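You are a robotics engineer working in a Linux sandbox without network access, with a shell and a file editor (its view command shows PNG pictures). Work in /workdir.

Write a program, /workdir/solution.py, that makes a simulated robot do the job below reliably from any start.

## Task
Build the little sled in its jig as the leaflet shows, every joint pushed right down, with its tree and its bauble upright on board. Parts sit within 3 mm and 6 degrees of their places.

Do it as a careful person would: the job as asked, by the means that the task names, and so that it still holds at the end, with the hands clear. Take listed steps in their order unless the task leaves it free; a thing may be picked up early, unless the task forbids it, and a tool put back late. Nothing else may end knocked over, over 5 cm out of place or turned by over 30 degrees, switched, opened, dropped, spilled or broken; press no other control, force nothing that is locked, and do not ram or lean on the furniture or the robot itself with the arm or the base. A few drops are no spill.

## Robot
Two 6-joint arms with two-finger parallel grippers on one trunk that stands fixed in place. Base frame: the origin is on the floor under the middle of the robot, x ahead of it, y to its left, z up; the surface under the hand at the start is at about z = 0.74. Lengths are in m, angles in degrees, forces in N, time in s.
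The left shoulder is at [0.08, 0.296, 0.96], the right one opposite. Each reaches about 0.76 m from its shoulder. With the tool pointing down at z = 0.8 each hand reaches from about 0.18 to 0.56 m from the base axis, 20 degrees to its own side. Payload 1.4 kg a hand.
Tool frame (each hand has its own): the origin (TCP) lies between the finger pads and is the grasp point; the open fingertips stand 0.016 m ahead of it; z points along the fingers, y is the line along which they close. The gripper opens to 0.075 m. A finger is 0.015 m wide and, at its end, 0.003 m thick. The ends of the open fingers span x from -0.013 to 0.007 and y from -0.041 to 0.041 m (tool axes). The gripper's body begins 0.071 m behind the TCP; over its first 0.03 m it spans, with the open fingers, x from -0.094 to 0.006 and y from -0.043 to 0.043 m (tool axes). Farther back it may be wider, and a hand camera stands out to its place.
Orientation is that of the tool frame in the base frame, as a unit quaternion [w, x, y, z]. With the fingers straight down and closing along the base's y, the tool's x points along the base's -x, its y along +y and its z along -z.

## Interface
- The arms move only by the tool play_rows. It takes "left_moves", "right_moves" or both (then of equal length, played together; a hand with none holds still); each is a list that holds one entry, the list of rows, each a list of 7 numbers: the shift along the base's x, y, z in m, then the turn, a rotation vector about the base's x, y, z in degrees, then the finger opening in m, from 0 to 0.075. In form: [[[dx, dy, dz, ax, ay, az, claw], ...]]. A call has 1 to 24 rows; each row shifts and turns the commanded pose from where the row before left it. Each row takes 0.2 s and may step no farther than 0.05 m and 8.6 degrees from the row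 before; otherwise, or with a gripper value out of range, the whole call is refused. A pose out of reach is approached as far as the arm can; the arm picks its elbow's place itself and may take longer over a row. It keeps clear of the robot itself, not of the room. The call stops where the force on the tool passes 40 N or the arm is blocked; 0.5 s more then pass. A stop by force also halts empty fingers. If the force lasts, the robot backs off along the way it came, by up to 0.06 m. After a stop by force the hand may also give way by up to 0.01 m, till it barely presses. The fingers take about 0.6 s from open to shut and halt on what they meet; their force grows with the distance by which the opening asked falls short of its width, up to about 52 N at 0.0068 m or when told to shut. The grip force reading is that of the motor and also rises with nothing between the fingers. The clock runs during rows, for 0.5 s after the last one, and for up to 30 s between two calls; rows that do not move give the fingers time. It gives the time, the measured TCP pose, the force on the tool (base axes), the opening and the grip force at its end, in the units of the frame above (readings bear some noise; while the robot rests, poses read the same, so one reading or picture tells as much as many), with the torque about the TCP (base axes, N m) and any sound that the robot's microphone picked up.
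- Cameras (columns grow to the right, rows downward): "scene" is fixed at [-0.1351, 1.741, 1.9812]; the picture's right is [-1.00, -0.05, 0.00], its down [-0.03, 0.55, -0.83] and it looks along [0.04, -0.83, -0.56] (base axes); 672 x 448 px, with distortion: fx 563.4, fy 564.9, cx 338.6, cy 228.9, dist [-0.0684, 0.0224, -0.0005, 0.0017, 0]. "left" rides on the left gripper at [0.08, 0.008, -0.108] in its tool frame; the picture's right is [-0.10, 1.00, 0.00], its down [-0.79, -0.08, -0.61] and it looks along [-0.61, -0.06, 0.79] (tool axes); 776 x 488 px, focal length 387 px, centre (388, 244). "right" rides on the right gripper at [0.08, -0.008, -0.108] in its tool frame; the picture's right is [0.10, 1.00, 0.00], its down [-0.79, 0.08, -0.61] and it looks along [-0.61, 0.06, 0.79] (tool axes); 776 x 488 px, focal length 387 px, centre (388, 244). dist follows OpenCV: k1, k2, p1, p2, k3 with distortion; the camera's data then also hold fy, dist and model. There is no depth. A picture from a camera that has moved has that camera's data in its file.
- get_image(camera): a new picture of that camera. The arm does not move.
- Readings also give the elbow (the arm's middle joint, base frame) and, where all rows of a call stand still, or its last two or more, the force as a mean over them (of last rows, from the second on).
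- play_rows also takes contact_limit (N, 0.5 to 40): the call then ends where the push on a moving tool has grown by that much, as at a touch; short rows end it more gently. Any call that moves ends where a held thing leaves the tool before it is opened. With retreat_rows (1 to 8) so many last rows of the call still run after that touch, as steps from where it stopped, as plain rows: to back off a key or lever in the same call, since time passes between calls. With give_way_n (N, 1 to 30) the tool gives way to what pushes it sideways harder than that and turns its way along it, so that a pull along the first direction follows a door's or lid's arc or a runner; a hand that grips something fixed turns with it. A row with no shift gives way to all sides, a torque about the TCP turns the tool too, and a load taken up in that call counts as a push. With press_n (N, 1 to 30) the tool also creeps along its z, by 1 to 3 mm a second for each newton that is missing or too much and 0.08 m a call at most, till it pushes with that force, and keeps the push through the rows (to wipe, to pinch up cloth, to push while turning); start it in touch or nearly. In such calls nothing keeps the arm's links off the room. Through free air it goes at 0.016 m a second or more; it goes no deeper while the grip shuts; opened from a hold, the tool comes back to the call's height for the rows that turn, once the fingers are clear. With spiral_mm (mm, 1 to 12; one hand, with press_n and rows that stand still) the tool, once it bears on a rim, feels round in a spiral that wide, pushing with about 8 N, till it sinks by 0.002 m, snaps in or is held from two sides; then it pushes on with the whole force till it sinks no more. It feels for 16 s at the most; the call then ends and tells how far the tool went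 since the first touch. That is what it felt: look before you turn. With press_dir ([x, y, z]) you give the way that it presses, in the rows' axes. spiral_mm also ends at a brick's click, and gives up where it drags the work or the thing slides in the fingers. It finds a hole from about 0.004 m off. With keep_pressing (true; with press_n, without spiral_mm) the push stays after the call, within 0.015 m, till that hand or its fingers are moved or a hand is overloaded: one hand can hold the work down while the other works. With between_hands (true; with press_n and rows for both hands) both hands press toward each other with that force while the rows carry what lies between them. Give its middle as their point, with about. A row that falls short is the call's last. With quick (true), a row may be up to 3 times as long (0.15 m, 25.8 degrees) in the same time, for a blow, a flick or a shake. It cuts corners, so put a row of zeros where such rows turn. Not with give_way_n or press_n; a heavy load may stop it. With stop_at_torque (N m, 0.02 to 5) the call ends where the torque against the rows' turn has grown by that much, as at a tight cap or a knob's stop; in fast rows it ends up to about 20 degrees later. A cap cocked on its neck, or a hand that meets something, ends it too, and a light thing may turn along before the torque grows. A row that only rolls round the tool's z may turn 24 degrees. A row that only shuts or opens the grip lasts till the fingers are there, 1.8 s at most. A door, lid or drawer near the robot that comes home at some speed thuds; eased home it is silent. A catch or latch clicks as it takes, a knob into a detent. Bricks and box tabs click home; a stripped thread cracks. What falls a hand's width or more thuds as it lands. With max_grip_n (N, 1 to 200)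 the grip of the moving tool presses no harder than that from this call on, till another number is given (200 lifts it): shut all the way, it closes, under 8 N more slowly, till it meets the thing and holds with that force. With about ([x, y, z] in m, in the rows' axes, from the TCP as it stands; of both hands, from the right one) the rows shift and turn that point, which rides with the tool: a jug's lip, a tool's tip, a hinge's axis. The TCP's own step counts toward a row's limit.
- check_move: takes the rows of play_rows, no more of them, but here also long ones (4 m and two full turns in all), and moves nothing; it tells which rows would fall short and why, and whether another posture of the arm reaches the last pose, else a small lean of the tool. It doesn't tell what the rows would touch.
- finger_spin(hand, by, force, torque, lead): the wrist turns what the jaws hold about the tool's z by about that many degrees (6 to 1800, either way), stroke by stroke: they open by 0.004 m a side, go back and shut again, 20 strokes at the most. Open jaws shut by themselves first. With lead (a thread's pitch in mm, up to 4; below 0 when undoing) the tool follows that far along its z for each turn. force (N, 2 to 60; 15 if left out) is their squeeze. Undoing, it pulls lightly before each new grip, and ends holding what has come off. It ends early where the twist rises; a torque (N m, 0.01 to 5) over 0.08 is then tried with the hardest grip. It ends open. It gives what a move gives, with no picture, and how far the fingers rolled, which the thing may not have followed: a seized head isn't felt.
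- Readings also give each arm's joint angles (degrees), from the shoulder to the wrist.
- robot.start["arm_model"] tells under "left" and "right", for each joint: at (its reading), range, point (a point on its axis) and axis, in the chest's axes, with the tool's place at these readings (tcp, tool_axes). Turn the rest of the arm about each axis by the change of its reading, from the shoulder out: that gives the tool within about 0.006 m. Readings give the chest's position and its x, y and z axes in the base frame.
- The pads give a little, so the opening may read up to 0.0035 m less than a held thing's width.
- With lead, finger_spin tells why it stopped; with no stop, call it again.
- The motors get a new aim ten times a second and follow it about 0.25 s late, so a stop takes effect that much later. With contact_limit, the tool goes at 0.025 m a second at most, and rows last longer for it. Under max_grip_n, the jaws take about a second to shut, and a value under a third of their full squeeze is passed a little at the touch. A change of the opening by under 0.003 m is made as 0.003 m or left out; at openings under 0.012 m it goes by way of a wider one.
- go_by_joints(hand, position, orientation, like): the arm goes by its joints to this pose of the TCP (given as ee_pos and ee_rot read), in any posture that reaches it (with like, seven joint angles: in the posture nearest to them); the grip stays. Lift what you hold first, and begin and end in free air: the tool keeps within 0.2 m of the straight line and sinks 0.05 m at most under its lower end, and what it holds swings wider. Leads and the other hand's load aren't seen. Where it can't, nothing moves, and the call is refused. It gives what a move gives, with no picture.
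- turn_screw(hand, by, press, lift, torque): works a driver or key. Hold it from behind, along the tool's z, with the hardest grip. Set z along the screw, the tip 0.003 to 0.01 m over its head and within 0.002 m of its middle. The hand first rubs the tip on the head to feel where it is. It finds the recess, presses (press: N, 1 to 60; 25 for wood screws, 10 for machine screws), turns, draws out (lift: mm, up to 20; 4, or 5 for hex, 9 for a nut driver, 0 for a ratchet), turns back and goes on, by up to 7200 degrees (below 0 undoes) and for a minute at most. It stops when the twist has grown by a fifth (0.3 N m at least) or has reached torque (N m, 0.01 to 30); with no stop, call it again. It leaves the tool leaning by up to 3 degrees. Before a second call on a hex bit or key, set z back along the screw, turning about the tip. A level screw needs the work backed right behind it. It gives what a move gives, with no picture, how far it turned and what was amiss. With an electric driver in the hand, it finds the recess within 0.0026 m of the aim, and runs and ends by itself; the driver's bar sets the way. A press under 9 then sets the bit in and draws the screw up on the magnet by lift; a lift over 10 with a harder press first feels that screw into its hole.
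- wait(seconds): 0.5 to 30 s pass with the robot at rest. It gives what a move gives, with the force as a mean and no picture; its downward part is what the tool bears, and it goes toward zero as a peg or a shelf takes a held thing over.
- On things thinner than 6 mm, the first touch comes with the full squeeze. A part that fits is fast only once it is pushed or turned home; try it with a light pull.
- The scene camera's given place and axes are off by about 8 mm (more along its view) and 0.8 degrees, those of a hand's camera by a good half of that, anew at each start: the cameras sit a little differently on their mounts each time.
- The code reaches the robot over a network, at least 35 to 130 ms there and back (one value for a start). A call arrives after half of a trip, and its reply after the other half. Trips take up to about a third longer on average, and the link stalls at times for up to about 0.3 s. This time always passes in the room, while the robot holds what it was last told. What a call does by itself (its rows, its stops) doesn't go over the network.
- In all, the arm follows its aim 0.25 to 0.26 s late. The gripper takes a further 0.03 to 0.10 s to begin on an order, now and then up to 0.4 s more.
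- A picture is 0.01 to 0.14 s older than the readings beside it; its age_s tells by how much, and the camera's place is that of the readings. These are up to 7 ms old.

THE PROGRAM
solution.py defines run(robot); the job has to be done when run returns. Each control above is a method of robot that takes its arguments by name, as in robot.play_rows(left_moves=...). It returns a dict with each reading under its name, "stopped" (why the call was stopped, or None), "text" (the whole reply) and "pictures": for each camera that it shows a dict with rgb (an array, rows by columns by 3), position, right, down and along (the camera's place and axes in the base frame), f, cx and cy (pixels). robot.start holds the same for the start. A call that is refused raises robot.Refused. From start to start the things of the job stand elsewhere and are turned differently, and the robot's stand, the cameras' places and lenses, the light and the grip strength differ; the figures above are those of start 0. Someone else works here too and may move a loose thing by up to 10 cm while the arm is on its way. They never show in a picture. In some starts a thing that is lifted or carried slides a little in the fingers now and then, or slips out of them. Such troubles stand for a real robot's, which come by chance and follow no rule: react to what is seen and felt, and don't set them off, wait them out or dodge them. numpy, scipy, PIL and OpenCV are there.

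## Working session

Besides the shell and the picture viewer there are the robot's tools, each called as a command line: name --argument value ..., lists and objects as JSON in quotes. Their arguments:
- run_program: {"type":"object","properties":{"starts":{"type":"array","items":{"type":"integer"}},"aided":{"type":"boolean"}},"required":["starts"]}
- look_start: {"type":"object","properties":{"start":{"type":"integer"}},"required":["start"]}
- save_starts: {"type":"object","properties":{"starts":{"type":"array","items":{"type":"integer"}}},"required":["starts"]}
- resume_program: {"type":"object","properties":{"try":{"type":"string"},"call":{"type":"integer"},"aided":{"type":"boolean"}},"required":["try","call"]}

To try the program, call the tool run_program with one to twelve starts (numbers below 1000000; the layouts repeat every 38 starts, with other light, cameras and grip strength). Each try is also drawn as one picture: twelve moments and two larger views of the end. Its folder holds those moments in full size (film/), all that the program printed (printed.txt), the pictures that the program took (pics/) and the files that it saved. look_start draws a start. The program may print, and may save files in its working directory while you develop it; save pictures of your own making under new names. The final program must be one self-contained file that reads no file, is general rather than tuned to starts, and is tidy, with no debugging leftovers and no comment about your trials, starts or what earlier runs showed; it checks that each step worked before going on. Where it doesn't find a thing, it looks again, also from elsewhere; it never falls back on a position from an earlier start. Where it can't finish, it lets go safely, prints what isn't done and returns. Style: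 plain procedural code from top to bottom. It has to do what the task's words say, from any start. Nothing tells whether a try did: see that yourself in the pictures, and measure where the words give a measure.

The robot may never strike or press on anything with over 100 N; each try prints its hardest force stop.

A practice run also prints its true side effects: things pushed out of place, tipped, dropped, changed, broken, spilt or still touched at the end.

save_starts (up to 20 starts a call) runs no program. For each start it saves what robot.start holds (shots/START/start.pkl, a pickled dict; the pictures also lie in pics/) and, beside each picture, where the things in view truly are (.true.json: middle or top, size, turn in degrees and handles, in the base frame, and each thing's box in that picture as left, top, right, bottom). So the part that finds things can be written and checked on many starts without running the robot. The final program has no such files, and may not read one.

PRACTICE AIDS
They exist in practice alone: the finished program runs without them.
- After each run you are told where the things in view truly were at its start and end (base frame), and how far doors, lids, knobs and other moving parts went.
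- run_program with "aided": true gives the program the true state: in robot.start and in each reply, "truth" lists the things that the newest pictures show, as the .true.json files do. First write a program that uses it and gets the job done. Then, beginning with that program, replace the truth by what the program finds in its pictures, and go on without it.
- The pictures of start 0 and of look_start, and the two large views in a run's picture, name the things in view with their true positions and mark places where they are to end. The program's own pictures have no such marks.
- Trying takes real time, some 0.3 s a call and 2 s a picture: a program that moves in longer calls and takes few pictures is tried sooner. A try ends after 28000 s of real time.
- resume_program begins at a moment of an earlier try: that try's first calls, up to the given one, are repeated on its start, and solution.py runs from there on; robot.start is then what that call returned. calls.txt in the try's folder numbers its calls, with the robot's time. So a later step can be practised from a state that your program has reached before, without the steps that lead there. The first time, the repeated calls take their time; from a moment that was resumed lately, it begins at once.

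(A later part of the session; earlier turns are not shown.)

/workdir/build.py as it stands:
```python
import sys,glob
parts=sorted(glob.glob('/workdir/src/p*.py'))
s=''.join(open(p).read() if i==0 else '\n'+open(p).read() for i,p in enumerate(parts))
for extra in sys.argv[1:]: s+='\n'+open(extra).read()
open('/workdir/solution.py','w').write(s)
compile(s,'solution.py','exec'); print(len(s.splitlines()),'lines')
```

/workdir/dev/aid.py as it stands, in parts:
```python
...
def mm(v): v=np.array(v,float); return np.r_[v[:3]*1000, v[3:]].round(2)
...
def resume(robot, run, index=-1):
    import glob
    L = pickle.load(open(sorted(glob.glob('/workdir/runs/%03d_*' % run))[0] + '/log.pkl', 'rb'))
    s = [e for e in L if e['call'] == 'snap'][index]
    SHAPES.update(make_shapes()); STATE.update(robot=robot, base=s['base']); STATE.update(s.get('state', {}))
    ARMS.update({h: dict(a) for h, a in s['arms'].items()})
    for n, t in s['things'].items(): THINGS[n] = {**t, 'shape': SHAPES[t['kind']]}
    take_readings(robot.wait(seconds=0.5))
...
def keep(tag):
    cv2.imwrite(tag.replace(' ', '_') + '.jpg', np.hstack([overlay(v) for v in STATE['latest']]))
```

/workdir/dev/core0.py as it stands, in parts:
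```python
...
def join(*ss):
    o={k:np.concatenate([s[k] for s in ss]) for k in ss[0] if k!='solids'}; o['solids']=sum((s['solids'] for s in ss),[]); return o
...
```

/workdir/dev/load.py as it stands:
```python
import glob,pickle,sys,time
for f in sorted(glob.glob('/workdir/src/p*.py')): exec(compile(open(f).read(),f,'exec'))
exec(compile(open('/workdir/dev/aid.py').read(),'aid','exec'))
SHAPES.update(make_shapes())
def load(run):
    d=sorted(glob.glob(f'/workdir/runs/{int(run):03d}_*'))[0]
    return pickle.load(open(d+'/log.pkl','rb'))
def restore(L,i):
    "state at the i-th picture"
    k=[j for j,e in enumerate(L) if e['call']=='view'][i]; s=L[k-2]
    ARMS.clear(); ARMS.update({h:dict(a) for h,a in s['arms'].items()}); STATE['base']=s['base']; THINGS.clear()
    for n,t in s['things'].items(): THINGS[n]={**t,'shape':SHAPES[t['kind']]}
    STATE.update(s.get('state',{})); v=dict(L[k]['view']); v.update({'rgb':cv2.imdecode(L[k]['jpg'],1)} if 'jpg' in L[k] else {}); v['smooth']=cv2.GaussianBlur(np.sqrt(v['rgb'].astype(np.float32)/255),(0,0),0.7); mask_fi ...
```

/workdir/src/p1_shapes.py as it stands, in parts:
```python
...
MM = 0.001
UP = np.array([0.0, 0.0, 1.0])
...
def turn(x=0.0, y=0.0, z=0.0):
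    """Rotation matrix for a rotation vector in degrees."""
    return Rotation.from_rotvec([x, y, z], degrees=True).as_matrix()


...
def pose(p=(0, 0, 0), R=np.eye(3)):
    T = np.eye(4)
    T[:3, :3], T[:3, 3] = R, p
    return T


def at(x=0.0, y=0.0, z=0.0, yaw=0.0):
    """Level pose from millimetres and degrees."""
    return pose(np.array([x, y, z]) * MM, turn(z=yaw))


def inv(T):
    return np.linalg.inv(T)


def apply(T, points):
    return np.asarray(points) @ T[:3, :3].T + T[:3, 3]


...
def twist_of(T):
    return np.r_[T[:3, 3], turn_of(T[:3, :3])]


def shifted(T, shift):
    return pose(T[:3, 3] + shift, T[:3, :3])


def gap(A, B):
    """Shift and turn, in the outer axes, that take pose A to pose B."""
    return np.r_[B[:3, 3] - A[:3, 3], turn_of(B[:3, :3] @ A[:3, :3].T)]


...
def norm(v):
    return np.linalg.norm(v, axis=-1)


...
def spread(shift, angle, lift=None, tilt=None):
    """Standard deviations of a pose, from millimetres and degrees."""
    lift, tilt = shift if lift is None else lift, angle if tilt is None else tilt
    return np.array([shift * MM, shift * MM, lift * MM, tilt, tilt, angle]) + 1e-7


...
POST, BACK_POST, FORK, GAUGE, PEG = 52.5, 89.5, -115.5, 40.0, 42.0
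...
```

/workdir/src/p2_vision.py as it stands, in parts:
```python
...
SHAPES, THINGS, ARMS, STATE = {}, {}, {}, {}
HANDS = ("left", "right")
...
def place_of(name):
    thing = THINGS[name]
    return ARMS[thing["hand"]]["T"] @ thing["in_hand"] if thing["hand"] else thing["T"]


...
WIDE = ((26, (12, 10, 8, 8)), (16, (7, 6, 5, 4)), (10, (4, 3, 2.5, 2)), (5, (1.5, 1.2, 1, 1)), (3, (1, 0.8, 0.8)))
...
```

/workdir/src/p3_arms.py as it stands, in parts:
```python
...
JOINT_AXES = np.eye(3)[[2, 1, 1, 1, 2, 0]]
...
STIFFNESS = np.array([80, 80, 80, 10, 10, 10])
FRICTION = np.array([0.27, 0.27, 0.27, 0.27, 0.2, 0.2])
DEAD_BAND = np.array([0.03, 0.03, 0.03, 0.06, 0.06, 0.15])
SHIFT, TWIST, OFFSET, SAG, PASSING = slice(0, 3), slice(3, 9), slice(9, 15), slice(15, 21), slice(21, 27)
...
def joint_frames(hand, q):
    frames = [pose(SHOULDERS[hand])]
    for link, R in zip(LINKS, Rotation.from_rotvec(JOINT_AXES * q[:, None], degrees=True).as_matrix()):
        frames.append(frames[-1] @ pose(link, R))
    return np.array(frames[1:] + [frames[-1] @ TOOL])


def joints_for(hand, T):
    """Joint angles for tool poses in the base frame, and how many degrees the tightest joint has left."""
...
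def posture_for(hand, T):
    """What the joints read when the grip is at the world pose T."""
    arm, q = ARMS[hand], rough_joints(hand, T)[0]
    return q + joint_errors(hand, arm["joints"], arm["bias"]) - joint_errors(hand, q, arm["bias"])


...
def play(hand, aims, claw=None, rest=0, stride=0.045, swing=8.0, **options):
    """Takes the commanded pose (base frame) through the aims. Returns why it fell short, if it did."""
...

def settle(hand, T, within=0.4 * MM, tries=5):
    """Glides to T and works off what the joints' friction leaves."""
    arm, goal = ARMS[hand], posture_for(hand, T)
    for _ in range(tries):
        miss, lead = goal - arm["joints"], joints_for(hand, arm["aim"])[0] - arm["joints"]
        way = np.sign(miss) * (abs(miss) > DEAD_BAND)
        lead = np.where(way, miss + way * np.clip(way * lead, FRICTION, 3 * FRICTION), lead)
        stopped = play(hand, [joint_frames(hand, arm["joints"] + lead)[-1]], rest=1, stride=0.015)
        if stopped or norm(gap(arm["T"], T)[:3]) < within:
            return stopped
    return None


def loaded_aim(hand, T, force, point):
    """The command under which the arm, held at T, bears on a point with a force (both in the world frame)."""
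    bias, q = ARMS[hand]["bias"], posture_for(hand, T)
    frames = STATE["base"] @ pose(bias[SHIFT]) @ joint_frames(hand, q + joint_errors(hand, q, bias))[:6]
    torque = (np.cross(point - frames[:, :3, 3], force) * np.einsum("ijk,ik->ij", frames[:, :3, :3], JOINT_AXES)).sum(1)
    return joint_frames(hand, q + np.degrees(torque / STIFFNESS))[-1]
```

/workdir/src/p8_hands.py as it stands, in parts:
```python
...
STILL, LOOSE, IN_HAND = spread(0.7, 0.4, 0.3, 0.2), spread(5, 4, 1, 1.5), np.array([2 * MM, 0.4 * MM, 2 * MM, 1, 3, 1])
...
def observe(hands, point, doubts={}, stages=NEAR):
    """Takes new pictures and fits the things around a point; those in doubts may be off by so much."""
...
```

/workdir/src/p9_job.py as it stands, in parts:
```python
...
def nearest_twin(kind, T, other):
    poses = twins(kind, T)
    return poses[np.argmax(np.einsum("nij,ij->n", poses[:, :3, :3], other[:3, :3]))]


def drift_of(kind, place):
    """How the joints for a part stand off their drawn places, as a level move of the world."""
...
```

View /tmp/a.jpg

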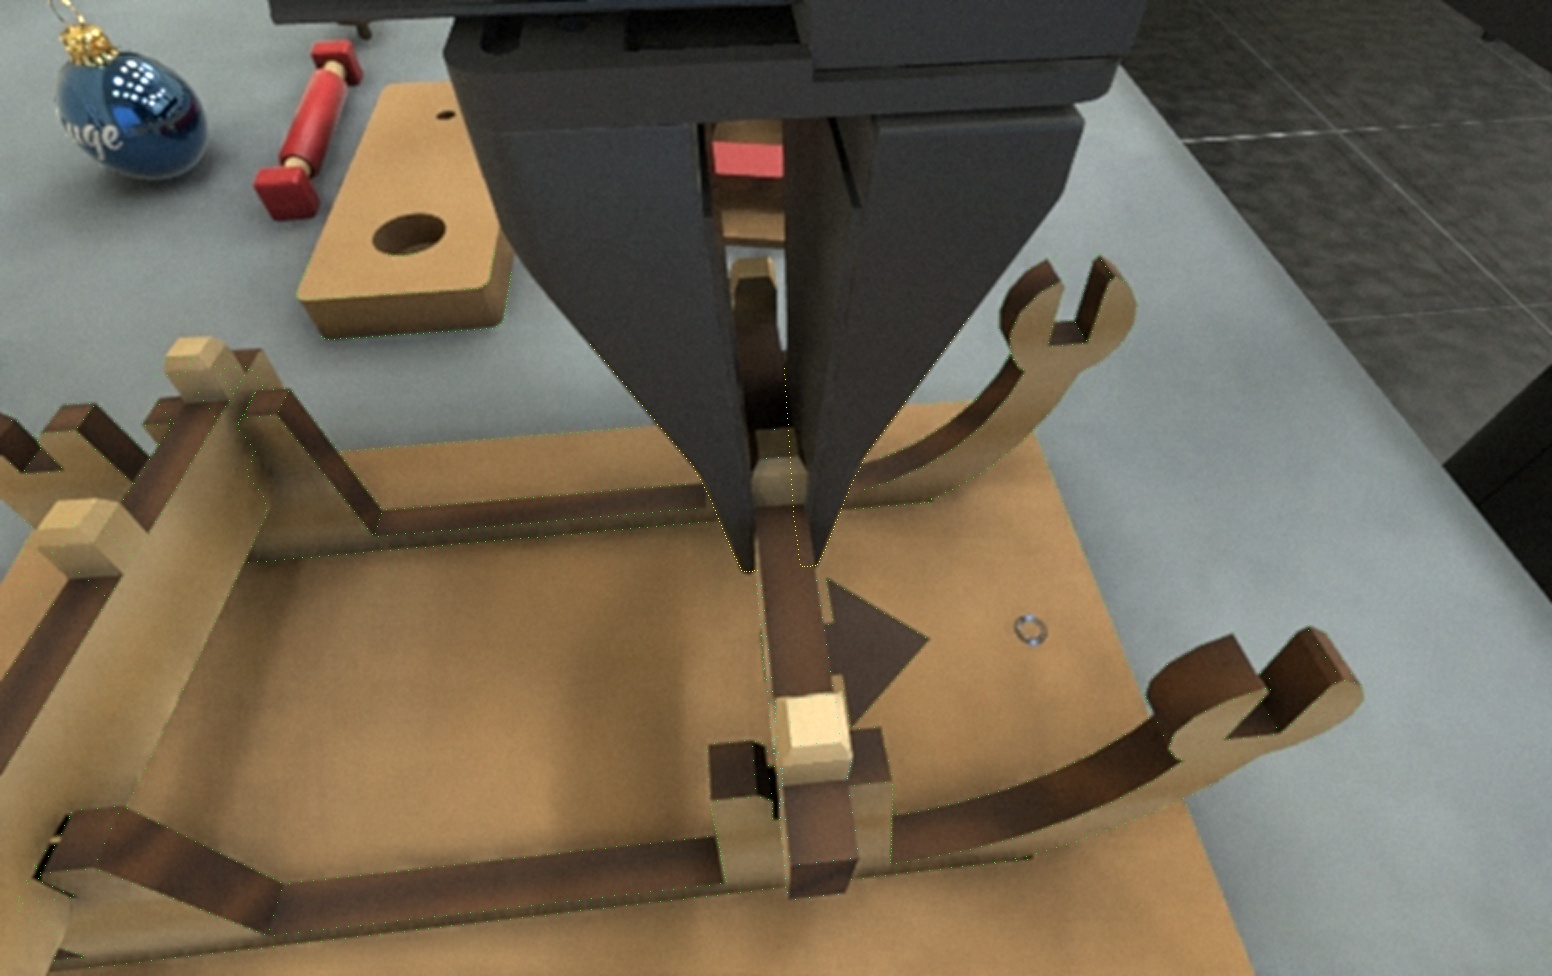

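View /tmp/b.jpg

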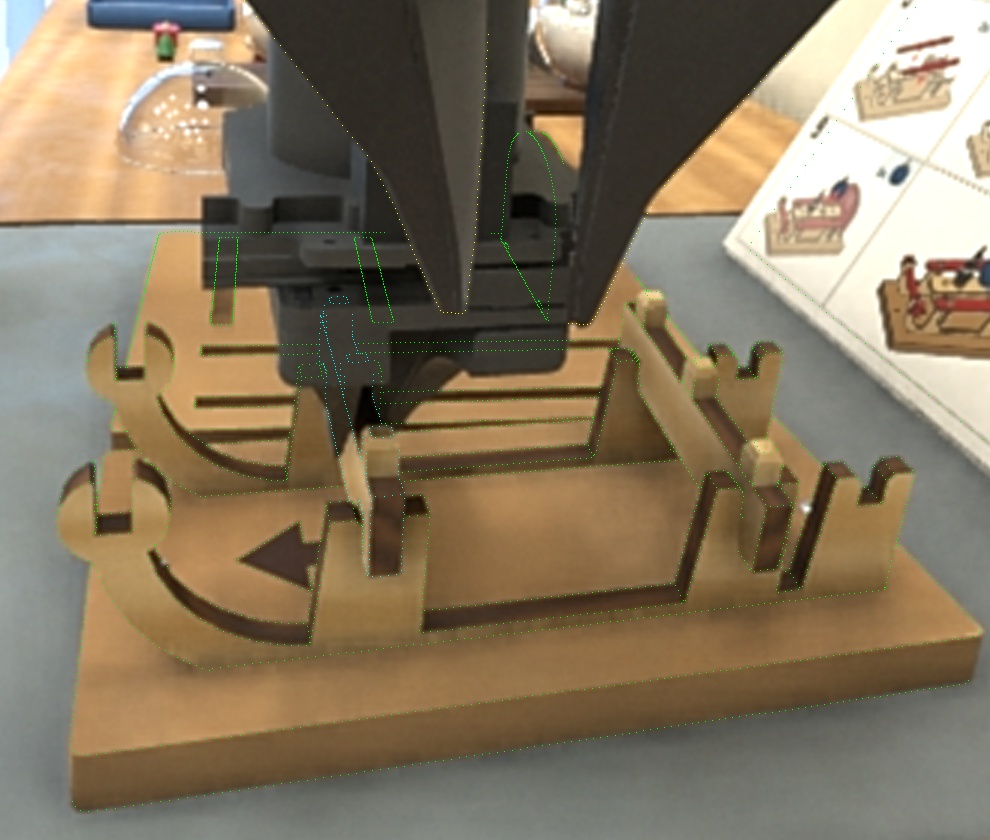

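```bash
cd /workdir; python3 - <<'E'
import re
s=open('src/p3_arms.py').read()
a=s.index('def settle('); b=s.index('def loaded_aim')
s=s[:a]+'''def nudge(hand, T):
    """Moves the command by what the joints still lack of the posture for T, and a little more where they turn back."""
    arm = ARMS[hand]
    miss, lead = posture_for(hand, T) - arm["joints"], joints_for(hand, arm["aim"])[0] - arm["joints"]
    way = np.sign(miss) * (abs(miss) > DEAD_BAND)
    lead = np.where(way * lead < FRICTION * abs(way), (lead + way * FRICTION) / 2, lead)
    return play(hand, [joint_frames(hand, arm["joints"] + lead + miss * np.where(abs(miss) > 0.6, 1, 0.8))[-1]], rest=1, stride=0.015)


def settle(hand, T, within=0.6 * MM, tries=6):
    """Glides to T and works off what the joints' friction leaves."""
    for _ in range(tries):
        stopped = nudge(hand, T)
        if stopped or norm(gap(ARMS[hand]["T"], T)[:3] * (1, 1, 0.6)) < within:
            return stopped
    return None


'''+s[b:]
s=s.replace("FRICTION = np.array([0.27, 0.27, 0.27, 0.27, 0.2, 0.2])","FRICTION = np.array([0.08, 0.2, 0.1, 0.15, 0.15, 0.15])")
open('src/p3_arms.py','w').write(s)
s=open('dev/aid.py').read()
s=s.replace("""    s = [e for e in L if e['call'] == 'snap'][index]
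""","""    if index > 0: L = L[:[i for i, e in enumerate(L) if e.get('n') == index + 1][0]]; index = -1
    s = [e for e in L if e['call'] == 'snap'][index]
""")
open('dev/aid.py','w').write(s)
E
cat > exp/e10.py <<'E'
def frame_state(hands, point, name, tag):
    d={n: spread(1.5,2) for n in STATE['built']}; d[name]=IN_HAND/2
    observe(hands,point,d,WIDE[1:])
    out=[]
    for n in sorted(STATE['built'])+[name]:
        T=place_of(n); k=THINGS[n]['kind']
        P=STATE['built'].get(n, STATE['place'])
        e=mm(gap(nearest_twin(k,P,T),T)).round(1); out.append('%s%s %s'%(n[0],n[-1],e[[0,1,2,3,5]]))
    print('    ',tag,' '.join(out))
def go(robot):
    resume(robot,15,301); hand='left'; name='bearer 2'; arm=ARMS[hand]; thing=THINGS[name]
    STATE['place']=place=at(-POST,0,38); point=apply(place,(0,0,0.016))
    frame_state(HANDS,point,name,'start')
    goal=drift_of('bearer',place)@nearest_twin('bearer',place,place_of(name)); print(mm(twist_of(goal)))
    grip=goal@inv(thing['in_hand'])
    for h in (21,19,17):
        for i in range(5):
            nudge(hand,shifted(grip,UP*h*MM)); e=mm(gap(grip,arm['T'])); print(h,e.round(1))
            if norm(e[:2])<0.6 and abs(e[2]-h)<1: break
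    frame_state(HANDS,point,name,'low')
    grip=goal@inv(thing['in_hand']); side=np.zeros(2)
    for F in (1,3,5,7,9,11,13,15,17,19,21,12,5,1):
        offset=UP*(arm['T'][2,3]-grip[2,3]-0.5*MM)
        play(hand,[loaded_aim(hand,shifted(grip,offset),np.r_[side,-F],point+offset)],rest=1,stride=0.008)
        e=mm(gap(grip,arm['T'])); print('F',F,side.round(1),e.round(1),arm['force'].round(1))
        side=(side-0.1*e[:2]).clip(-3,3)
        keepb=(arm['bias'].copy(),arm['covariance'].copy(),arm['T'].copy())
        arm['covariance']=arm['covariance']+np.diag(np.r_[[0.001**2]*3,np.zeros(24)])
        frame_state(HANDS,point,name,''); arm['bias'],arm['covariance'],arm['T']=keepb
        keep('F%d'%F)
E
python3 build.py dev/aid.py exp/e10.py
```

```text
1832 lines
```

resume_program --try "015_start3" --call 301

```text
start 3: the program ran to its end; ended at 380 s after 52 calls; force stops 0; side effects: sledge bearer is still touched; picture: runs/018_start3/film.png
truly, at the start (base frame, m): sled runner middle [0.459, 0.228, 0.778], turned -94.0 degrees; sled runner middle [0.456, 0.183, 0.778], turned -94.0 degrees; cross bearer middle [0.313, 0.247, 0.756], turned 91.0 degrees; cross bearer middle [0.46, 0.31, 0.76], turned -94.0 degrees; backrest middle [0.539, 0.305, 0.784], turned -94.0 degrees; narrow slat middle [0.393, -0.106, 0.756], turned -103.0 degrees; narrow slat middle [0.366, -0.223, 0.756], turned -103.0 degrees; wide slat middle [0.379, -0.165, 0.756], turned -103.0 degrees; tow bar middle [0.58, -0.176, 0.748], turned 94.0 degrees; small bauble middle [0.635, -0.161, 0.772], turned 156.0 degrees; mini yarn tree middle [0.583, -0.274, 0.777], turned 8.0 degrees; green mailer left front ear middle [0.305, -0.463, 0.741], turned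 to -0.0 degrees (shut 90.0, open 0.0); green mailer left outer wall middle [0.375, -0.445, 0.741], turned to -0.0 degrees (shut 90.0, open 0.0); green mailer left wall top middle [0.375, -0.41, 0.741], turned to -0.0 degrees (shut 90.0, open 0.0); green mailer left inner wall middle [0.375, -0.376, 0.741], turned to -0.0 degrees (shut 90.0, open 0.0); green mailer front wall middle [0.303, -0.58, 0.741], turned to -0.0 degrees (shut 90.0, open 0.0)
truly, at the end (base frame, m): sled runner middle [0.457, 0.117, 0.782], turned -90.0 degrees; sled runner middle [0.457, 0.037, 0.782], turned -90.0 degrees; cross bearer middle [0.417, 0.077, 0.796], turned 90.0 degrees; cross bearer middle [0.522, 0.076, 0.799], turned -90.0 degrees; backrest middle [0.539, 0.305, 0.784], turned -94.0 degrees; narrow slat middle [0.393, -0.106, 0.756], turned -103.0 degrees; narrow slat middle [0.366, -0.223, 0.756], turned -103.0 degrees; wide slat middle [0.379, -0.165, 0.756], turned -103.0 degrees; tow bar middle [0.58, -0.176, 0.748], turned 94.0 degrees; small bauble middle [0.635, -0.161, 0.772], turned 156.0 degrees; mini yarn tree middle [0.583, -0.274, 0.777], turned 8.0 degrees; slat rest middle [0.379, -0.165, 0.746], turned -103.0 degrees; slotted rack middle [0.472, 0.267, 0.745], turned -94.0 degrees; ornament rack middle [0.522, -0.12, 0.748], turned -90.0 degrees; green mailer left inner wall middle [0.375, -0.376, 0.741], turned to -0.0 degrees (shut 90.0, open 0.0); leaflet middle [0.765, 0.148, 0.873], turned -91.0 degrees
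truly, parts that move: green mailer left front ear turns from 90 (shut) to 0 (open) degrees: -0 at the start, -0 to -0 on the way, -0 at the end; green mailer left outer wall turns from 90 (shut) to 0 (open) degrees: -0 at the start, -0 to -0 on the way, -0 at the end; green mailer left wall top turns from 90 (shut) to 0 (open) degrees: -0 at the start, -0 to -0 on the way, -0 at the end; green mailer left inner wall turns from 90 (shut) to 0 (open) degrees: -0 at the start, -0 to -0 on the way, -0 at the end; green mailer front wall turns from 90 (shut) to 0 (open) degrees: -0 at the start, -0 to -0 on the way, -0 at the end; green mailer left back ear turns from 90 (shut) to 0 (open) degrees: 0 at the start, 0 to 0 on the way, 0 at the end; green mailer left lid wing turns from 90 (shut) to 0 (open) degrees: 0 at the start, 0 to 0 on the way, 0 at the end
.1 -1.5  0. ] b2 [-1.6  0.2 16.8  0.  -0.2]
F 3 [0.1 0. ] [ 0.2 -0.5 15.1 -0.2  0.1 -0.1] [ 1.3 -1.6  2.7]
      b1 [-0.8  0.4  1.   1.1 -0.1] r1 [-0.6 -0.2 -0.  -0.4  0.1] r2 [-1.1 -0.3  0.1 -0.7  0. ] b2 [-0.8 -0.3 15.2 -0.2 -0.3]
F 5 [0.1 0.1] [-0.1 -1.6 14.7 -0.3  0.1 -0.1] [0.1 0.3 5.3]
      b1 [-0.8  0.4  1.1  1.2 -0.1] r1 [-0.6 -0.2 -0.  -0.4  0.1] r2 [-1.1 -0.3  0.  -0.7  0. ] b2 [-0.7 -0.3 15.2 -0.2 -0.2]
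F 7 [0.1 0.2] [-0.3 -1.6 14.2  0.   0.1 -0.1] [ 2.8 -2.2  6.9]
      b1 [-0.8  1.1  0.4 -0.  -0. ] r1 [-0.6 -0.2  0.1 -1.6  0.1] r2 [-1.  -0.3  0.1 -2.   0. ] b2 [-0.7  0.8 14.5  0.2 -0.1]
F 9 [0.1 0.4] [-0.5 -0.4 13.1  0.   0.2 -0.1] [-1.1  0.1  7.8]
      b1 [-0.8  1.1  0.3 -0.1 -0.1] r1 [-0.6 -0.2  0.1 -1.6  0.1] r2 [-1.  -0.3  0.1 -2.   0. ] b2 [-0.7  0.9 14.2  0.2 -0.1]
F 11 [0.2 0.4] [-0.5 -0.8  9.1 -0.1  0.3  0. ] [-0.2 -1.5  6.6]
      b1 [-0.8  0.5  0.4  0.1 -0.2] r1 [-0.7  0.1 -0.1 -0.3 -0. ] r2 [-1.  -0.4  0.1 -1.6  0. ] b2 [-0.9  0.5 10.2  0.1 -0.2]
F 13 [0.2 0.5] [-0.7 -3.9  1.3 -0.5  0.4 -0.1] [ 1.4 -2.   9.8]
      b1 [ 0.7  0.5  3.2  6.  -0.2] r1 [-0.7 -0.3 -0.3  3.   0.1] r2 [-1.1  0.2  0.3  4.7  0. ] b2 [-0.9 -3.   2.3 -0.5 -0.3]
F 15 [0.3 0.9] [-0.7 -4.   0.1 -0.4  0.1 -0.1] [-2.4 -1.4 14.5]
      b1 [0.6 0.4 3.6 6.6 0.1] r1 [-0.5  0.2 -0.1  5.  -0. ] r2 [-0.9  0.3  0.2  5.   0.1] b2 [-0.7 -3.   2.3 -0.3 -0.2]
F 17 [0.3 1.3] [-0.6 -3.9 -0.3 -0.4  0.1 -0.1] [-1.9  0.2 16. ]
      b1 [-0.6 -2.6  4.9  6.5 -0.1] r1 [-0.4  0.3  0.   5.  -0. ] r2 [-0.8  0.3  0.3  5.   0.1] b2 [-0.6 -3.   2.1 -0.1 -0.2]
F 19 [0.4 1.7] [-0.8 -3.8 -0.7 -0.4  0.1  0. ] [-1.1 -0.9 18.1]
      b1 [-0.6 -2.6  5.   6.4 -0.1] r1 [-0.3  0.3  0.   5.1 -0. ] r2 [-0.7  0.2  0.3  5.   0.1] b2 [-0.5 -3.   2.1 -0.1 -0.1]
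F 21 [0.5 2.1] [-0.8 -3.6 -1.1 -0.4 -0.1  0. ] [ 0.4 -3.1 18.7]
      b1 [-0.5 -2.5  4.9  6.3 -0.1] r1 [-0.2  0.3  0.   5.  -0. ] r2 [-0.6  0.2  0.2  4.8  0.1] b2 [-0.4 -2.9  1.9 -0.1 -0.1]
F 12 [0.6 2.4] [ 0.2 -2.5  0.  -0.3 -0.4  0. ] [-3.9 -2.7 12.2]
      b1 [-0.4 -2.5  4.9  6.3 -0.1] r1 [-0.2  0.3  0.1  4.9 -0. ] r2 [-0.5  0.2  0.3  4.8  0. ] b2 [-0.3 -2.8  1.8 -0.  -0.1]
F 5 [0.5 2.7] [ 0.3 -2.1  1.5  0.  -0.1  0. ] [-0.1 -3.4  5.6]
      b1 [-0.3 -2.5  5.   6.3 -0.1] r1 [-0.1  0.3  0.2  5.  -0. ] r2 [-0.5  0.2  0.4  4.8  0. ] b2 [-0.2 -2.8  1.8  0.2 -0.1]
F 1 [0.5 2.9] [ 0.3 -1.5  2.4 -0.  -0.3  0.1] [-0.7 -2.4  3. ]
      b1 [-0.3 -2.5  5.   6.2 -0.1] r1 [-0.   0.3  0.3  4.9 -0. ] r2 [-0.4  0.2  0.5  4.7  0. ] b2 [-0.1 -2.8  2.   0.  -0.1]
```

```bash
cd /workdir; head -22 runs/018_start3/printed.txt; ls runs/018_start3
```

```text
     start b1 [-0.7  1.1  0.4  0.1 -0.1] r1 [-0.7 -0.3  0.2 -1.8 -0. ] r2 [-1.  -0.3  0.1 -1.9  0. ] b2 [-1.   1.  21.4  0.2 -0.3]
[-53.36   1.    38.     0.     0.   179.86]
21 [-0.  -0.2 21.4  0.2 -0.1 -0.2]
19 [-0.5  0.1 17.1 -0.1  0.1 -0.1]
19 [-0.5  0.5 17.8 -0.   0.2  0. ]
19 [-0.2  0.5 18.3  0.1  0.  -0.1]
17 [-0.1 -0.5 17.8  0.  -0.1 -0.1]
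     low b1 [-0.8  1.1  0.4 -0.  -0.1] r1 [-0.7 -0.3  0.1 -1.8 -0. ] r2 [-1.  -0.3  0.1 -2.   0. ] b2 [-1.4  0.7 17.8  0.1 -0.2]
F 1 [0. 0.] [-0.8 -0.3 16.7  0.   0.2 -0.1] [-0.8  1.2  0.6]
      b1 [-0.7  0.8  0.6  0.4 -0.1] r1 [-0.7 -0.3  0.1 -1.3  0. ] r2 [-1.  -0.3  0.1 -1.5  0. ] b2 [-1.6  0.2 16.8  0.  -0.2]
F 3 [0.1 0. ] [ 0.2 -0.5 15.1 -0.2  0.1 -0.1] [ 1.3 -1.6  2.7]
      b1 [-0.8  0.4  1.   1.1 -0.1] r1 [-0.6 -0.2 -0.  -0.4  0.1] r2 [-1.1 -0.3  0.1 -0.7  0. ] b2 [-0.8 -0.3 15.2 -0.2 -0.3]
F 5 [0.1 0.1] [-0.1 -1.6 14.7 -0.3  0.1 -0.1] [0.1 0.3 5.3]
      b1 [-0.8  0.4  1.1  1.2 -0.1] r1 [-0.6 -0.2 -0.  -0.4  0.1] r2 [-1.1 -0.3  0.  -0.7  0. ] b2 [-0.7 -0.3 15.2 -0.2 -0.2]
F 7 [0.1 0.2] [-0.3 -1.6 14.2  0.   0.1 -0.1] [ 2.8 -2.2  6.9]
      b1 [-0.8  1.1  0.4 -0.  -0. ] r1 [-0.6 -0.2  0.1 -1.6  0.1] r2 [-1.  -0.3  0.1 -2.   0. ] b2 [-0.7  0.8 14.5  0.2 -0.1]
F 9 [0.1 0.4] [-0.5 -0.4 13.1  0.   0.2 -0.1] [-1.1  0.1  7.8]
      b1 [-0.8  1.1  0.3 -0.1 -0.1] r1 [-0.6 -0.2  0.1 -1.6  0.1] r2 [-1.  -0.3  0.1 -2.   0. ] b2 [-0.7  0.9 14.2  0.2 -0.1]
F 11 [0.2 0.4] [-0.5 -0.8  9.1 -0.1  0.3  0. ] [-0.2 -1.5  6.6]
      b1 [-0.8  0.5  0.4  0.1 -0.2] r1 [-0.7  0.1 -0.1 -0.3 -0. ] r2 [-1.  -0.4  0.1 -1.6  0. ] b2 [-0.9  0.5 10.2  0.1 -0.2]
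F 13 [0.2 0.5] [-0.7 -3.9  1.3 -0.5  0.4 -0.1] [ 1.4 -2.   9.8]
      b1 [ 0.7  0.5  3.2  6.  -0.2] r1 [-0.7 -0.3 -0.3  3.   0.1] r2 [-1.1  0.2  0.3  4.7  0. ] b2 [-0.9 -3.   2.3 -0.5 -0.3]
F1.jpg
F11.jpg
F12.jpg
F13.jpg
F15.jpg
F17.jpg
F19.jpg
F21.jpg
F3.jpg
F5.jpg
F7.jpg
F9.jpg
calls.txt
film
film.png
log.pkl
pics
printed.txt
solution.py
```

```bash
cd /workdir; cat > dev/t21.py <<'E'
exec(open('/workdir/dev/load.py').read())
for r in (15,18):
    L=load(r); seen=set()
    for e in L:
        if 'r' in e and 'text' in e['r']:
            for line in e['r']['text'].split('\n'):
                k=line.split(':')[0]
                if not k.startswith(('left','right','time','chest')) and line[:40] not in seen: seen.add(line[:40]); print(r,e.get('n'),line[:200])
L=load(18); restore(L,5)
def comp(hand,T,point):
    bias,q=ARMS[hand]['bias'],posture_for(hand,T)
    frames=STATE['base']@pose(bias[SHIFT])@joint_frames(hand,q)[:6]
    J=np.cross(np.einsum('ijk,ik->ij',frames[:,:3,:3],JOINT_AXES),point-frames[:,:3,3])
    return J.T@(J/STIFFNESS[:,None])*1000
T=ARMS['left']['T']; p=T[:3,3]
for a in range(-30,31,10):
    print(a,comp('left',pose(p,turn(x=a)@T[:3,:3]),p-UP*0.015).round(2).tolist())
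E
python3 dev/t21.py
```

```text
15 1 taken
18 2 taken
-30 [[8.62, -1.04, 2.24], [-1.04, 5.73, -1.87], [2.24, -1.87, 3.0]]
-20 [[8.41, -1.35, 1.94], [-1.35, 6.29, -1.38], [1.94, -1.38, 2.74]]
-10 [[7.98, -1.49, 1.55], [-1.49, 6.62, -0.75], [1.55, -0.75, 2.62]]
0 [[7.38, -1.44, 1.13], [-1.44, 6.65, -0.04], [1.13, -0.04, 2.69]]
10 [[6.7, -1.23, 0.74], [-1.23, 6.36, 0.64], [0.74, 0.64, 2.97]]
20 [[5.98, -0.88, 0.43], [-0.88, 5.77, 1.19], [0.43, 1.19, 3.43]]
30 [[5.29, -0.44, 0.24], [-0.44, 4.95, 1.53], [0.24, 1.53, 4.02]]
```

```bash
cd /workdir; cat >> dev/aid.py <<'E'

def frame_state(hands, point, name, tag):
    arm = ARMS[THINGS[name]['hand'] or 'left']
    keepb = (arm['bias'].copy(), arm['covariance'].copy(), arm['T'].copy())
    arm['covariance'] = arm['covariance'] + np.diag(np.r_[[0.001 ** 2] * 3, np.zeros(24)])
    d = {n: spread(1.5, 2) for n in STATE['built']}
    if THINGS[name]['hand']: d[name] = IN_HAND / 2
    observe(hands, point, d, WIDE[1:])
    out = []
    for n in sorted(set(STATE['built']) | {name}):
        T = place_of(n); k = THINGS[n]['kind']
        P = STATE['built'].get(n, STATE.get('place'))
        e = mm(gap(nearest_twin(k, P, T), T)).round(1); out.append('%s%s(%s)' % (n[0], n[-1], ' '.join('%.1f' % x for x in e[:5])))
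    print('    ', tag, ' '.join(out))
    arm['bias'], arm['covariance'], arm['T'] = keepb
E
cat > exp/e11.py <<'E'
def go(robot):
    resume(robot,15,263); hand='left'; name='bearer 1'; arm=ARMS[hand]; thing=THINGS[name]
    STATE['place']=place=at(POST,0,38); point=apply(place,(0,0,0.016))
    frame_state(HANDS,point,name,'start')
    grip=arm['T'].copy()
    def do(Fy,Fz,dy=0,dz=0):
        off=np.array([0,dy,dz])*MM
        play(hand,[loaded_aim(hand,shifted(grip,off),np.r_[0,Fy,-Fz],point+off)],rest=2,stride=0.005)
        print('Fy',Fy,'Fz',Fz,mm(gap(grip,arm['T'])).round(1),arm['force'].round(1),end=' ')
        frame_state(HANDS,point,name,'')
    for Fy in (0,-1,-2,-3,-4,-2,0,1,2,3,4,2,0): do(Fy,3)
    for Fz in (0,-2,-4,-6,-8,-10,-12): do(0,Fz)
E
python3 build.py dev/aid.py exp/e11.py
```

```text
1829 lines
```

resume_program --try "015_start3" --call 263

```text
start 3: the program ran to its end; ended at 346 s after 63 calls; force stops 0; side effects: sledge bearer is still touched; picture: runs/019_start3/film.png
truly, at the start (base frame, m): sled runner middle [0.459, 0.228, 0.778], turned -94.0 degrees; sled runner middle [0.456, 0.183, 0.778], turned -94.0 degrees; cross bearer middle [0.313, 0.247, 0.756], turned 91.0 degrees; cross bearer middle [0.46, 0.31, 0.76], turned -94.0 degrees; backrest middle [0.539, 0.305, 0.784], turned -94.0 degrees; narrow slat middle [0.393, -0.106, 0.756], turned -103.0 degrees; narrow slat middle [0.366, -0.223, 0.756], turned -103.0 degrees; wide slat middle [0.379, -0.165, 0.756], turned -103.0 degrees; tow bar middle [0.58, -0.176, 0.748], turned 94.0 degrees; small bauble middle [0.635, -0.161, 0.772], turned 156.0 degrees; mini yarn tree middle [0.583, -0.274, 0.777], turned 8.0 degrees; green mailer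 left front ear middle [0.305, -0.463, 0.741], turned to -0.0 degrees (shut 90.0, open 0.0); green mailer left outer wall middle [0.375, -0.445, 0.741], turned to -0.0 degrees (shut 90.0, open 0.0); green mailer left wall top middle [0.375, -0.41, 0.741], turned to -0.0 degrees (shut 90.0, open 0.0); green mailer left inner wall middle [0.375, -0.376, 0.741], turned to -0.0 degrees (shut 90.0, open 0.0); green mailer front wall middle [0.303, -0.58, 0.741], turned to -0.0 degrees (shut 90.0, open 0.0)
truly, at the end (base frame, m): sled runner middle [0.461, 0.146, 0.76], turned 63.0 degrees; sled runner middle [0.479, 0.024, 0.822], turned -91.0 degrees; cross bearer middle [0.313, 0.247, 0.756], turned 91.0 degrees; cross bearer middle [0.543, 0.065, 0.838], turned -91.0 degrees; backrest middle [0.539, 0.305, 0.784], turned -94.0 degrees; narrow slat middle [0.393, -0.106, 0.756], turned -103.0 degrees; narrow slat middle [0.366, -0.223, 0.756], turned -103.0 degrees; wide slat middle [0.379, -0.165, 0.756], turned -103.0 degrees; tow bar middle [0.58, -0.176, 0.748], turned 94.0 degrees; small bauble middle [0.635, -0.161, 0.772], turned 156.0 degrees; mini yarn tree middle [0.583, -0.274, 0.777], turned 8.0 degrees; slat rest middle [0.379, -0.165, 0.746], turned -103.0 degrees; ornament rack middle [0.522, -0.12, 0.748], turned -90.0 degrees; leaflet middle [0.765, 0.148, 0.873], turned -91.0 degrees; slotted rack middle [0.472, 0.267, 0.745], turned -94.0 degrees; green mailer left inner wall middle [0.375, -0.376, 0.741], turned to -0.0 degrees (shut 90.0, open 0.0)
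truly, parts that move: green mailer left front ear turns from 90 (shut) to 0 (open) degrees: -0 at the start, -0 to -0 on the way, -0 at the end; green mailer left outer wall turns from 90 (shut) to 0 (open) degrees: -0 at the start, -0 to -0 on the way, -0 at the end; green mailer left wall top turns from 90 (shut) to 0 (open) degrees: -0 at the start, -0 to -0 on the way, -0 at the end; green mailer left inner wall turns from 90 (shut) to 0 (open) degrees: -0 at the start, -0 to -0 on the way, -0 at the end; green mailer front wall turns from 90 (shut) to 0 (open) degrees: -0 at the start, -0 to -0 on the way, -0 at the end; green mailer left back ear turns from 90 (shut) to 0 (open) degrees: 0 at the start, 0 to 0 on the way, 0 at the end; green mailer left lid wing turns from 90 (shut) to 0 (open) degrees: 0 at the start, 0 to 0 on the way, 0 at the end
.8  0.3 -0.2 -0.  -0.2] [-0.4  1.7  3.7]       b1(-0.6 0.9 0.2 -0.1 -0.3) r1(-0.6 0.1 -0.1 -1.0 -0.0) r2(-1.0 -0.2 -0.0 -1.9 0.0)
Fy -4 Fz 3 [-0.2 -2.2  0.4 -0.3 -0.  -0.2] [0.5 2.4 4.5]       b1(-0.6 0.9 0.2 -0.1 -0.3) r1(-0.6 0.2 -0.1 -0.9 -0.0) r2(-0.9 -0.2 -0.0 -1.9 -0.0)
Fy -2 Fz 3 [-0.3 -1.5  0.2 -0.2 -0.1 -0.1] [-0.   0.9  4. ]       b1(-0.5 0.9 0.2 -0.1 -0.4) r1(-0.6 0.2 -0.1 -0.9 0.0) r2(-0.9 -0.2 -0.0 -1.9 -0.0)
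Fy 0 Fz 3 [ 0.3  0.2 -0.1 -0.1 -0.2 -0. ] [0.5 0.4 4.6]       b1(-0.5 0.9 0.2 -0.2 -0.5) r1(-0.5 0.2 -0.1 -0.8 -0.0) r2(-0.9 -0.2 -0.0 -1.9 -0.0)
Fy 1 Fz 3 [ 0.5  1.8 -0.3  0.2 -0.2  0.1] [-1.  -0.   2.6]       b1(-0.5 0.9 0.2 -0.1 -0.5) r1(-0.5 0.2 -0.1 -0.8 -0.0) r2(-0.9 -0.1 -0.0 -1.9 -0.0)
Fy 2 Fz 3 [ 0.8  2.9 -0.5  0.2 -0.2  0.2] [-0.3 -1.2  3. ]       b1(-0.5 0.9 0.2 -0.2 -0.5) r1(-0.6 0.2 -0.1 -0.8 0.0) r2(-0.9 -0.1 -0.0 -1.9 -0.0)
Fy 3 Fz 3 [ 0.7  3.4 -0.5  0.4 -0.2  0.3] [ 0.8 -3.1  4.5]       b1(-0.5 1.1 0.2 -0.1 -0.6) r1(-0.6 0.3 -0.1 -1.2 -0.0) r2(-0.9 0.1 -0.0 -1.9 -0.0)
Fy 4 Fz 3 [ 0.4  4.2 -0.6  0.5  0.   0.4] [-0.8 -2.4  1.9]       b1(-0.5 1.2 0.2 -0.0 -0.5) r1(-0.6 0.3 -0.1 -1.3 -0.0) r2(-0.9 0.1 -0.1 -1.8 -0.0)
Fy 2 Fz 3 [ 0.4  3.  -0.7  0.4 -0.2  0.3] [-2.3 -0.3  2.9]       b1(-0.6 1.2 0.3 -0.0 -0.6) r1(-0.6 0.3 -0.1 -1.3 -0.0) r2(-1.0 0.2 -0.0 -1.9 0.0)
Fy 0 Fz 3 [-0.1 -0.2 -0.4  0.  -0.2  0.1] [-1.3  1.   2.5]       b1(-0.5 0.9 0.3 -0.1 -0.6) r1(-0.6 0.2 -0.1 -0.9 -0.1) r2(-0.9 -0.2 0.0 -1.9 -0.1)
Fy 0 Fz 0 [ 0.6 -0.4  0.5 -0.2 -0.2  0.1] [ 0.4 -0.6  0.9]       b1(-0.4 0.9 0.2 -0.1 -0.6) r1(-0.5 0.3 -0.1 -0.8 -0.0) r2(-0.8 -0.2 -0.0 -1.9 -0.1)
Fy 0 Fz -2 [ 0.9 -0.5  2.1 -0.3 -0.4  0.1] [-0.2 -0.8 -0.7]       b1(0.2 0.9 1.5 -0.1 -0.7) r1(0.2 0.3 -0.1 -0.8 -0.1) r2(-0.2 -0.1 1.2 -2.0 -0.1)
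Fy 0 Fz -4 [ 1.5  0.   5.6 -0.4 -0.4  0.2] [-0.1  0.8 -0.8]       b1(0.3 1.0 4.6 -0.3 -0.6) r1(0.2 0.2 0.1 -1.0 0.0) r2(-0.0 -0.1 4.4 -2.0 -0.2)
Fy 0 Fz -6 [ 3.6 -3.5 15.1 -1.5 -1.  -0.1] [-0.9  1.1 -1.3]       b1(3.0 -2.6 14.1 -1.3 -1.3) r1(0.1 0.0 3.2 2.8 0.7) r2(2.2 -3.8 12.3 -3.0 0.3)
Fy 0 Fz -8 [ 6.  -3.9 20.5 -2.  -1.7  0.1] [ 0.1  1.2 -1.4]       b1(5.7 -2.6 19.3 -1.6 -2.0) r1(0.2 -0.3 11.0 2.7 3.8) r2(6.1 -4.5 18.8 -3.5 -1.4)
Fy 0 Fz -10 [ 9.7 -5.8 28.1 -2.5 -2.7  0.4] [ 4.9  0.3 -0.9]       b1(10.7 -4.7 27.3 -2.3 -3.1) r1(2.4 0.4 14.2 6.1 3.2) r2(10.9 -7.1 24.8 -4.1 -1.2)
Fy 0 Fz -12 [ 19.6 -15.4  44.2  -5.4  -5.9  -0.1] [-0.3 -0.4 -1.1]       b1(20.7 -17.8 44.2 -5.5 -6.2) r1(1.8 1.7 12.8 6.0 3.5) r2(10.6 -4.9 26.7 -3.6 1.9)
```

```bash
cd /workdir; head -12 runs/019_start3/printed.txt
```

```text
     start b1(-0.6 1.1 0.2 -0.1 -0.3) r1(-0.7 -0.0 -0.0 -1.6 0.0) r2(-0.9 -0.1 0.0 -1.9 0.0)
Fy 0 Fz 3 [ 0.3  0.4 -0.2  0.  -0.2  0.1] [ 1.3 -1.3  2.3]       b1(-0.6 1.1 0.3 -0.2 -0.5) r1(-0.7 0.0 -0.0 -1.5 0.0) r2(-0.9 -0.2 0.0 -2.0 -0.0)
Fy -1 Fz 3 [-0.2 -0.8  0.2 -0.1 -0.2 -0. ] [-0.4 -0.3  3.5]       b1(-0.6 1.0 0.3 -0.1 -0.6) r1(-0.7 0.1 -0.1 -1.3 0.0) r2(-1.0 -0.2 -0.0 -1.9 0.0)
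Fy -2 Fz 3 [-0.3 -1.3  0.3 -0.2 -0.2 -0.1] [-1.5  2.6  4.1]       b1(-0.6 1.0 0.3 -0.1 -0.5) r1(-0.7 0.1 -0.1 -1.2 0.0) r2(-0.9 -0.2 -0.0 -1.9 0.0)
Fy -3 Fz 3 [-0.2 -1.8  0.3 -0.2 -0.  -0.2] [-0.4  1.7  3.7]       b1(-0.6 0.9 0.2 -0.1 -0.3) r1(-0.6 0.1 -0.1 -1.0 -0.0) r2(-1.0 -0.2 -0.0 -1.9 0.0)
Fy -4 Fz 3 [-0.2 -2.2  0.4 -0.3 -0.  -0.2] [0.5 2.4 4.5]       b1(-0.6 0.9 0.2 -0.1 -0.3) r1(-0.6 0.2 -0.1 -0.9 -0.0) r2(-0.9 -0.2 -0.0 -1.9 -0.0)
Fy -2 Fz 3 [-0.3 -1.5  0.2 -0.2 -0.1 -0.1] [-0.   0.9  4. ]       b1(-0.5 0.9 0.2 -0.1 -0.4) r1(-0.6 0.2 -0.1 -0.9 0.0) r2(-0.9 -0.2 -0.0 -1.9 -0.0)
Fy 0 Fz 3 [ 0.3  0.2 -0.1 -0.1 -0.2 -0. ] [0.5 0.4 4.6]       b1(-0.5 0.9 0.2 -0.2 -0.5) r1(-0.5 0.2 -0.1 -0.8 -0.0) r2(-0.9 -0.2 -0.0 -1.9 -0.0)
Fy 1 Fz 3 [ 0.5  1.8 -0.3  0.2 -0.2  0.1] [-1.  -0.   2.6]       b1(-0.5 0.9 0.2 -0.1 -0.5) r1(-0.5 0.2 -0.1 -0.8 -0.0) r2(-0.9 -0.1 -0.0 -1.9 -0.0)
Fy 2 Fz 3 [ 0.8  2.9 -0.5  0.2 -0.2  0.2] [-0.3 -1.2  3. ]       b1(-0.5 0.9 0.2 -0.2 -0.5) r1(-0.6 0.2 -0.1 -0.8 0.0) r2(-0.9 -0.1 -0.0 -1.9 -0.0)
Fy 3 Fz 3 [ 0.7  3.4 -0.5  0.4 -0.2  0.3] [ 0.8 -3.1  4.5]       b1(-0.5 1.1 0.2 -0.1 -0.6) r1(-0.6 0.3 -0.1 -1.2 -0.0) r2(-0.9 0.1 -0.0 -1.9 -0.0)
Fy 4 Fz 3 [ 0.4  4.2 -0.6  0.5  0.   0.4] [-0.8 -2.4  1.9]       b1(-0.5 1.2 0.2 -0.0 -0.5) r1(-0.6 0.3 -0.1 -1.3 -0.0) r2(-0.9 0.1 -0.1 -1.8 -0.0)
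```

```bash
cd /workdir; cat > exp/e11.py <<'E'
def go(robot):
    resume(robot,15,263); hand='left'; name='bearer 1'; arm=ARMS[hand]; thing=THINGS[name]
    STATE['place']=place=at(POST,0,38); point=apply(place,(0,0,0.016))
    grip=arm['T'].copy()
    def do(Fz,py=0,dz=0,see=True):
        off=np.array([0,0,dz])*MM
        s=play(hand,[loaded_aim(hand,shifted(grip,off),np.r_[0,0,-Fz],point+off+Y*py*MM)],rest=2,stride=0.006)
        if see:
            print('F',Fz,py,dz,mm(gap(grip,arm['T'])).round(1)[:4],arm['force'].round(1),s or '',end=' ')
            frame_state(HANDS,point,name,'')
    for F in (12,20,28,35):
        for f in np.linspace(0,F,4)[1:-1]: do(f,40,see=False)
        do(F,40); do(F/2,40,see=False); do(0,see=False); do(-1,0,4); do(3,see=False)
E
python3 build.py dev/aid.py exp/e11.py
```

```text
1830 lines
```

resume_program --try "015_start3" --call 263

```text
start 3: the program ran to its end; ended at 367 s after 45 calls; force stops 0; side effects: sledge bearer is still touched; picture: runs/020_start3/film.png
truly, at the start (base frame, m): sled runner middle [0.459, 0.228, 0.778], turned -94.0 degrees; sled runner middle [0.456, 0.183, 0.778], turned -94.0 degrees; cross bearer middle [0.313, 0.247, 0.756], turned 91.0 degrees; cross bearer middle [0.46, 0.31, 0.76], turned -94.0 degrees; backrest middle [0.539, 0.305, 0.784], turned -94.0 degrees; narrow slat middle [0.393, -0.106, 0.756], turned -103.0 degrees; narrow slat middle [0.366, -0.223, 0.756], turned -103.0 degrees; wide slat middle [0.379, -0.165, 0.756], turned -103.0 degrees; tow bar middle [0.58, -0.176, 0.748], turned 94.0 degrees; small bauble middle [0.635, -0.161, 0.772], turned 156.0 degrees; mini yarn tree middle [0.583, -0.274, 0.777], turned 8.0 degrees; green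 mailer left front ear middle [0.305, -0.463, 0.741], turned to -0.0 degrees (shut 90.0, open 0.0); green mailer left outer wall middle [0.375, -0.445, 0.741], turned to -0.0 degrees (shut 90.0, open 0.0); green mailer left wall top middle [0.375, -0.41, 0.741], turned to -0.0 degrees (shut 90.0, open 0.0); green mailer left inner wall middle [0.375, -0.376, 0.741], turned to -0.0 degrees (shut 90.0, open 0.0); green mailer front wall middle [0.303, -0.58, 0.741], turned to -0.0 degrees (shut 90.0, open 0.0)
truly, at the end (base frame, m): sled runner middle [0.457, 0.119, 0.782], turned -90.0 degrees; sled runner middle [0.456, 0.039, 0.782], turned -90.0 degrees; cross bearer middle [0.313, 0.247, 0.756], turned 91.0 degrees; cross bearer middle [0.522, 0.079, 0.796], turned -90.0 degrees; backrest middle [0.539, 0.305, 0.784], turned -94.0 degrees; narrow slat middle [0.393, -0.106, 0.756], turned -103.0 degrees; narrow slat middle [0.366, -0.223, 0.756], turned -103.0 degrees; wide slat middle [0.379, -0.165, 0.756], turned -103.0 degrees; tow bar middle [0.58, -0.176, 0.748], turned 94.0 degrees; small bauble middle [0.635, -0.161, 0.772], turned 156.0 degrees; mini yarn tree middle [0.583, -0.274, 0.777], turned 8.0 degrees; slat rest middle [0.379, -0.165, 0.746], turned -103.0 degrees; slotted rack middle [0.472, 0.267, 0.745], turned -94.0 degrees; ornament rack middle [0.522, -0.12, 0.748], turned -90.0 degrees; leaflet middle [0.765, 0.148, 0.873], turned -91.0 degrees; green mailer left inner wall middle [0.375, -0.376, 0.741], turned to -0.0 degrees (shut 90.0, open 0.0)
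truly, parts that move: green mailer left front ear turns from 90 (shut) to 0 (open) degrees: -0 at the start, -0 to -0 on the way, -0 at the end; green mailer left outer wall turns from 90 (shut) to 0 (open) degrees: -0 at the start, -0 to -0 on the way, -0 at the end; green mailer left wall top turns from 90 (shut) to 0 (open) degrees: -0 at the start, -0 to -0 on the way, -0 at the end; green mailer left inner wall turns from 90 (shut) to 0 (open) degrees: -0 at the start, -0 to -0 on the way, -0 at the end; green mailer front wall turns from 90 (shut) to 0 (open) degrees: -0 at the start, -0 to -0 on the way, -0 at the end
F 12 40 0 [-0.5  0.4 -2.1  0.1] [-0.8  1.6 11. ]        b1(-0.6 0.8 0.1 -0.0 -0.0) r1(-0.7 0.2 -0.1 -0.9 -0.0) r2(-0.9 -0.2 -0.0 -1.9 0.0)
F -1 0 4 [ 0.4 -0.8  2.9 -0.4] [-0.3 -0.1 -0.7]        b1(-0.4 0.8 2.2 -0.0 -0.0) r1(-0.2 0.3 -0.1 -0.6 -0.0) r2(-0.8 -0.0 2.0 -1.6 0.1)
F 20 40 0 [-1.9 -0.2 -4.1 -0.6] [ 0.3  0.5 19.2]        b1(-0.3 0.6 0.1 -0.2 -0.3) r1(-0.1 0.3 -0.1 -0.2 0.0) r2(-0.6 -0.2 -0.1 -1.6 0.0)
F -1 0 4 [ 0.1 -1.9  3.8 -0.4] [ 5.5 -1.5 -1.5]        b1(-0.6 0.5 2.4 0.8 -0.2) r1(-0.4 0.4 -0.2 -0.1 -0.0) r2(-0.8 0.2 1.4 -0.6 -0.1)
F 28 40 0 [-4.7  0.3 -7.  -1.3] [-0.5  2.9 25.1]        b1(-0.8 0.2 0.0 -0.1 0.3) r1(-0.5 0.2 -0.1 -0.0 -0.0) r2(-0.8 -0.2 -0.0 -1.0 -0.0)
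F -1 0 4 [ 0.2 -2.5  3.9 -0.7] [-0.9  0.6 -0.5]        b1(-0.7 -0.9 3.5 1.5 -0.3) r1(-0.4 0.2 3.9 1.4 -0.3) r2(-0.9 -0.2 -0.0 0.9 -0.0)
F 35 40 0 [ -6.9  -0.1 -13.4  -1.9] [ 0.9  1.3 29.3]        b1(-4.9 -0.3 -6.9 1.2 0.7) r1(-0.7 -3.1 1.5 0.2 -0.5) r2(-0.3 0.2 -0.0 1.1 -0.5)
F -1 0 4 [ 0.3 -3.1  4.  -1. ] [-0.2  0.4 -0.2]        b1(-0.4 -1.4 4.0 2.0 -0.3) r1(-0.2 -0.2 0.2 1.4 -0.1) r2(-0.7 -0.1 0.2 1.6 -0.0)
```

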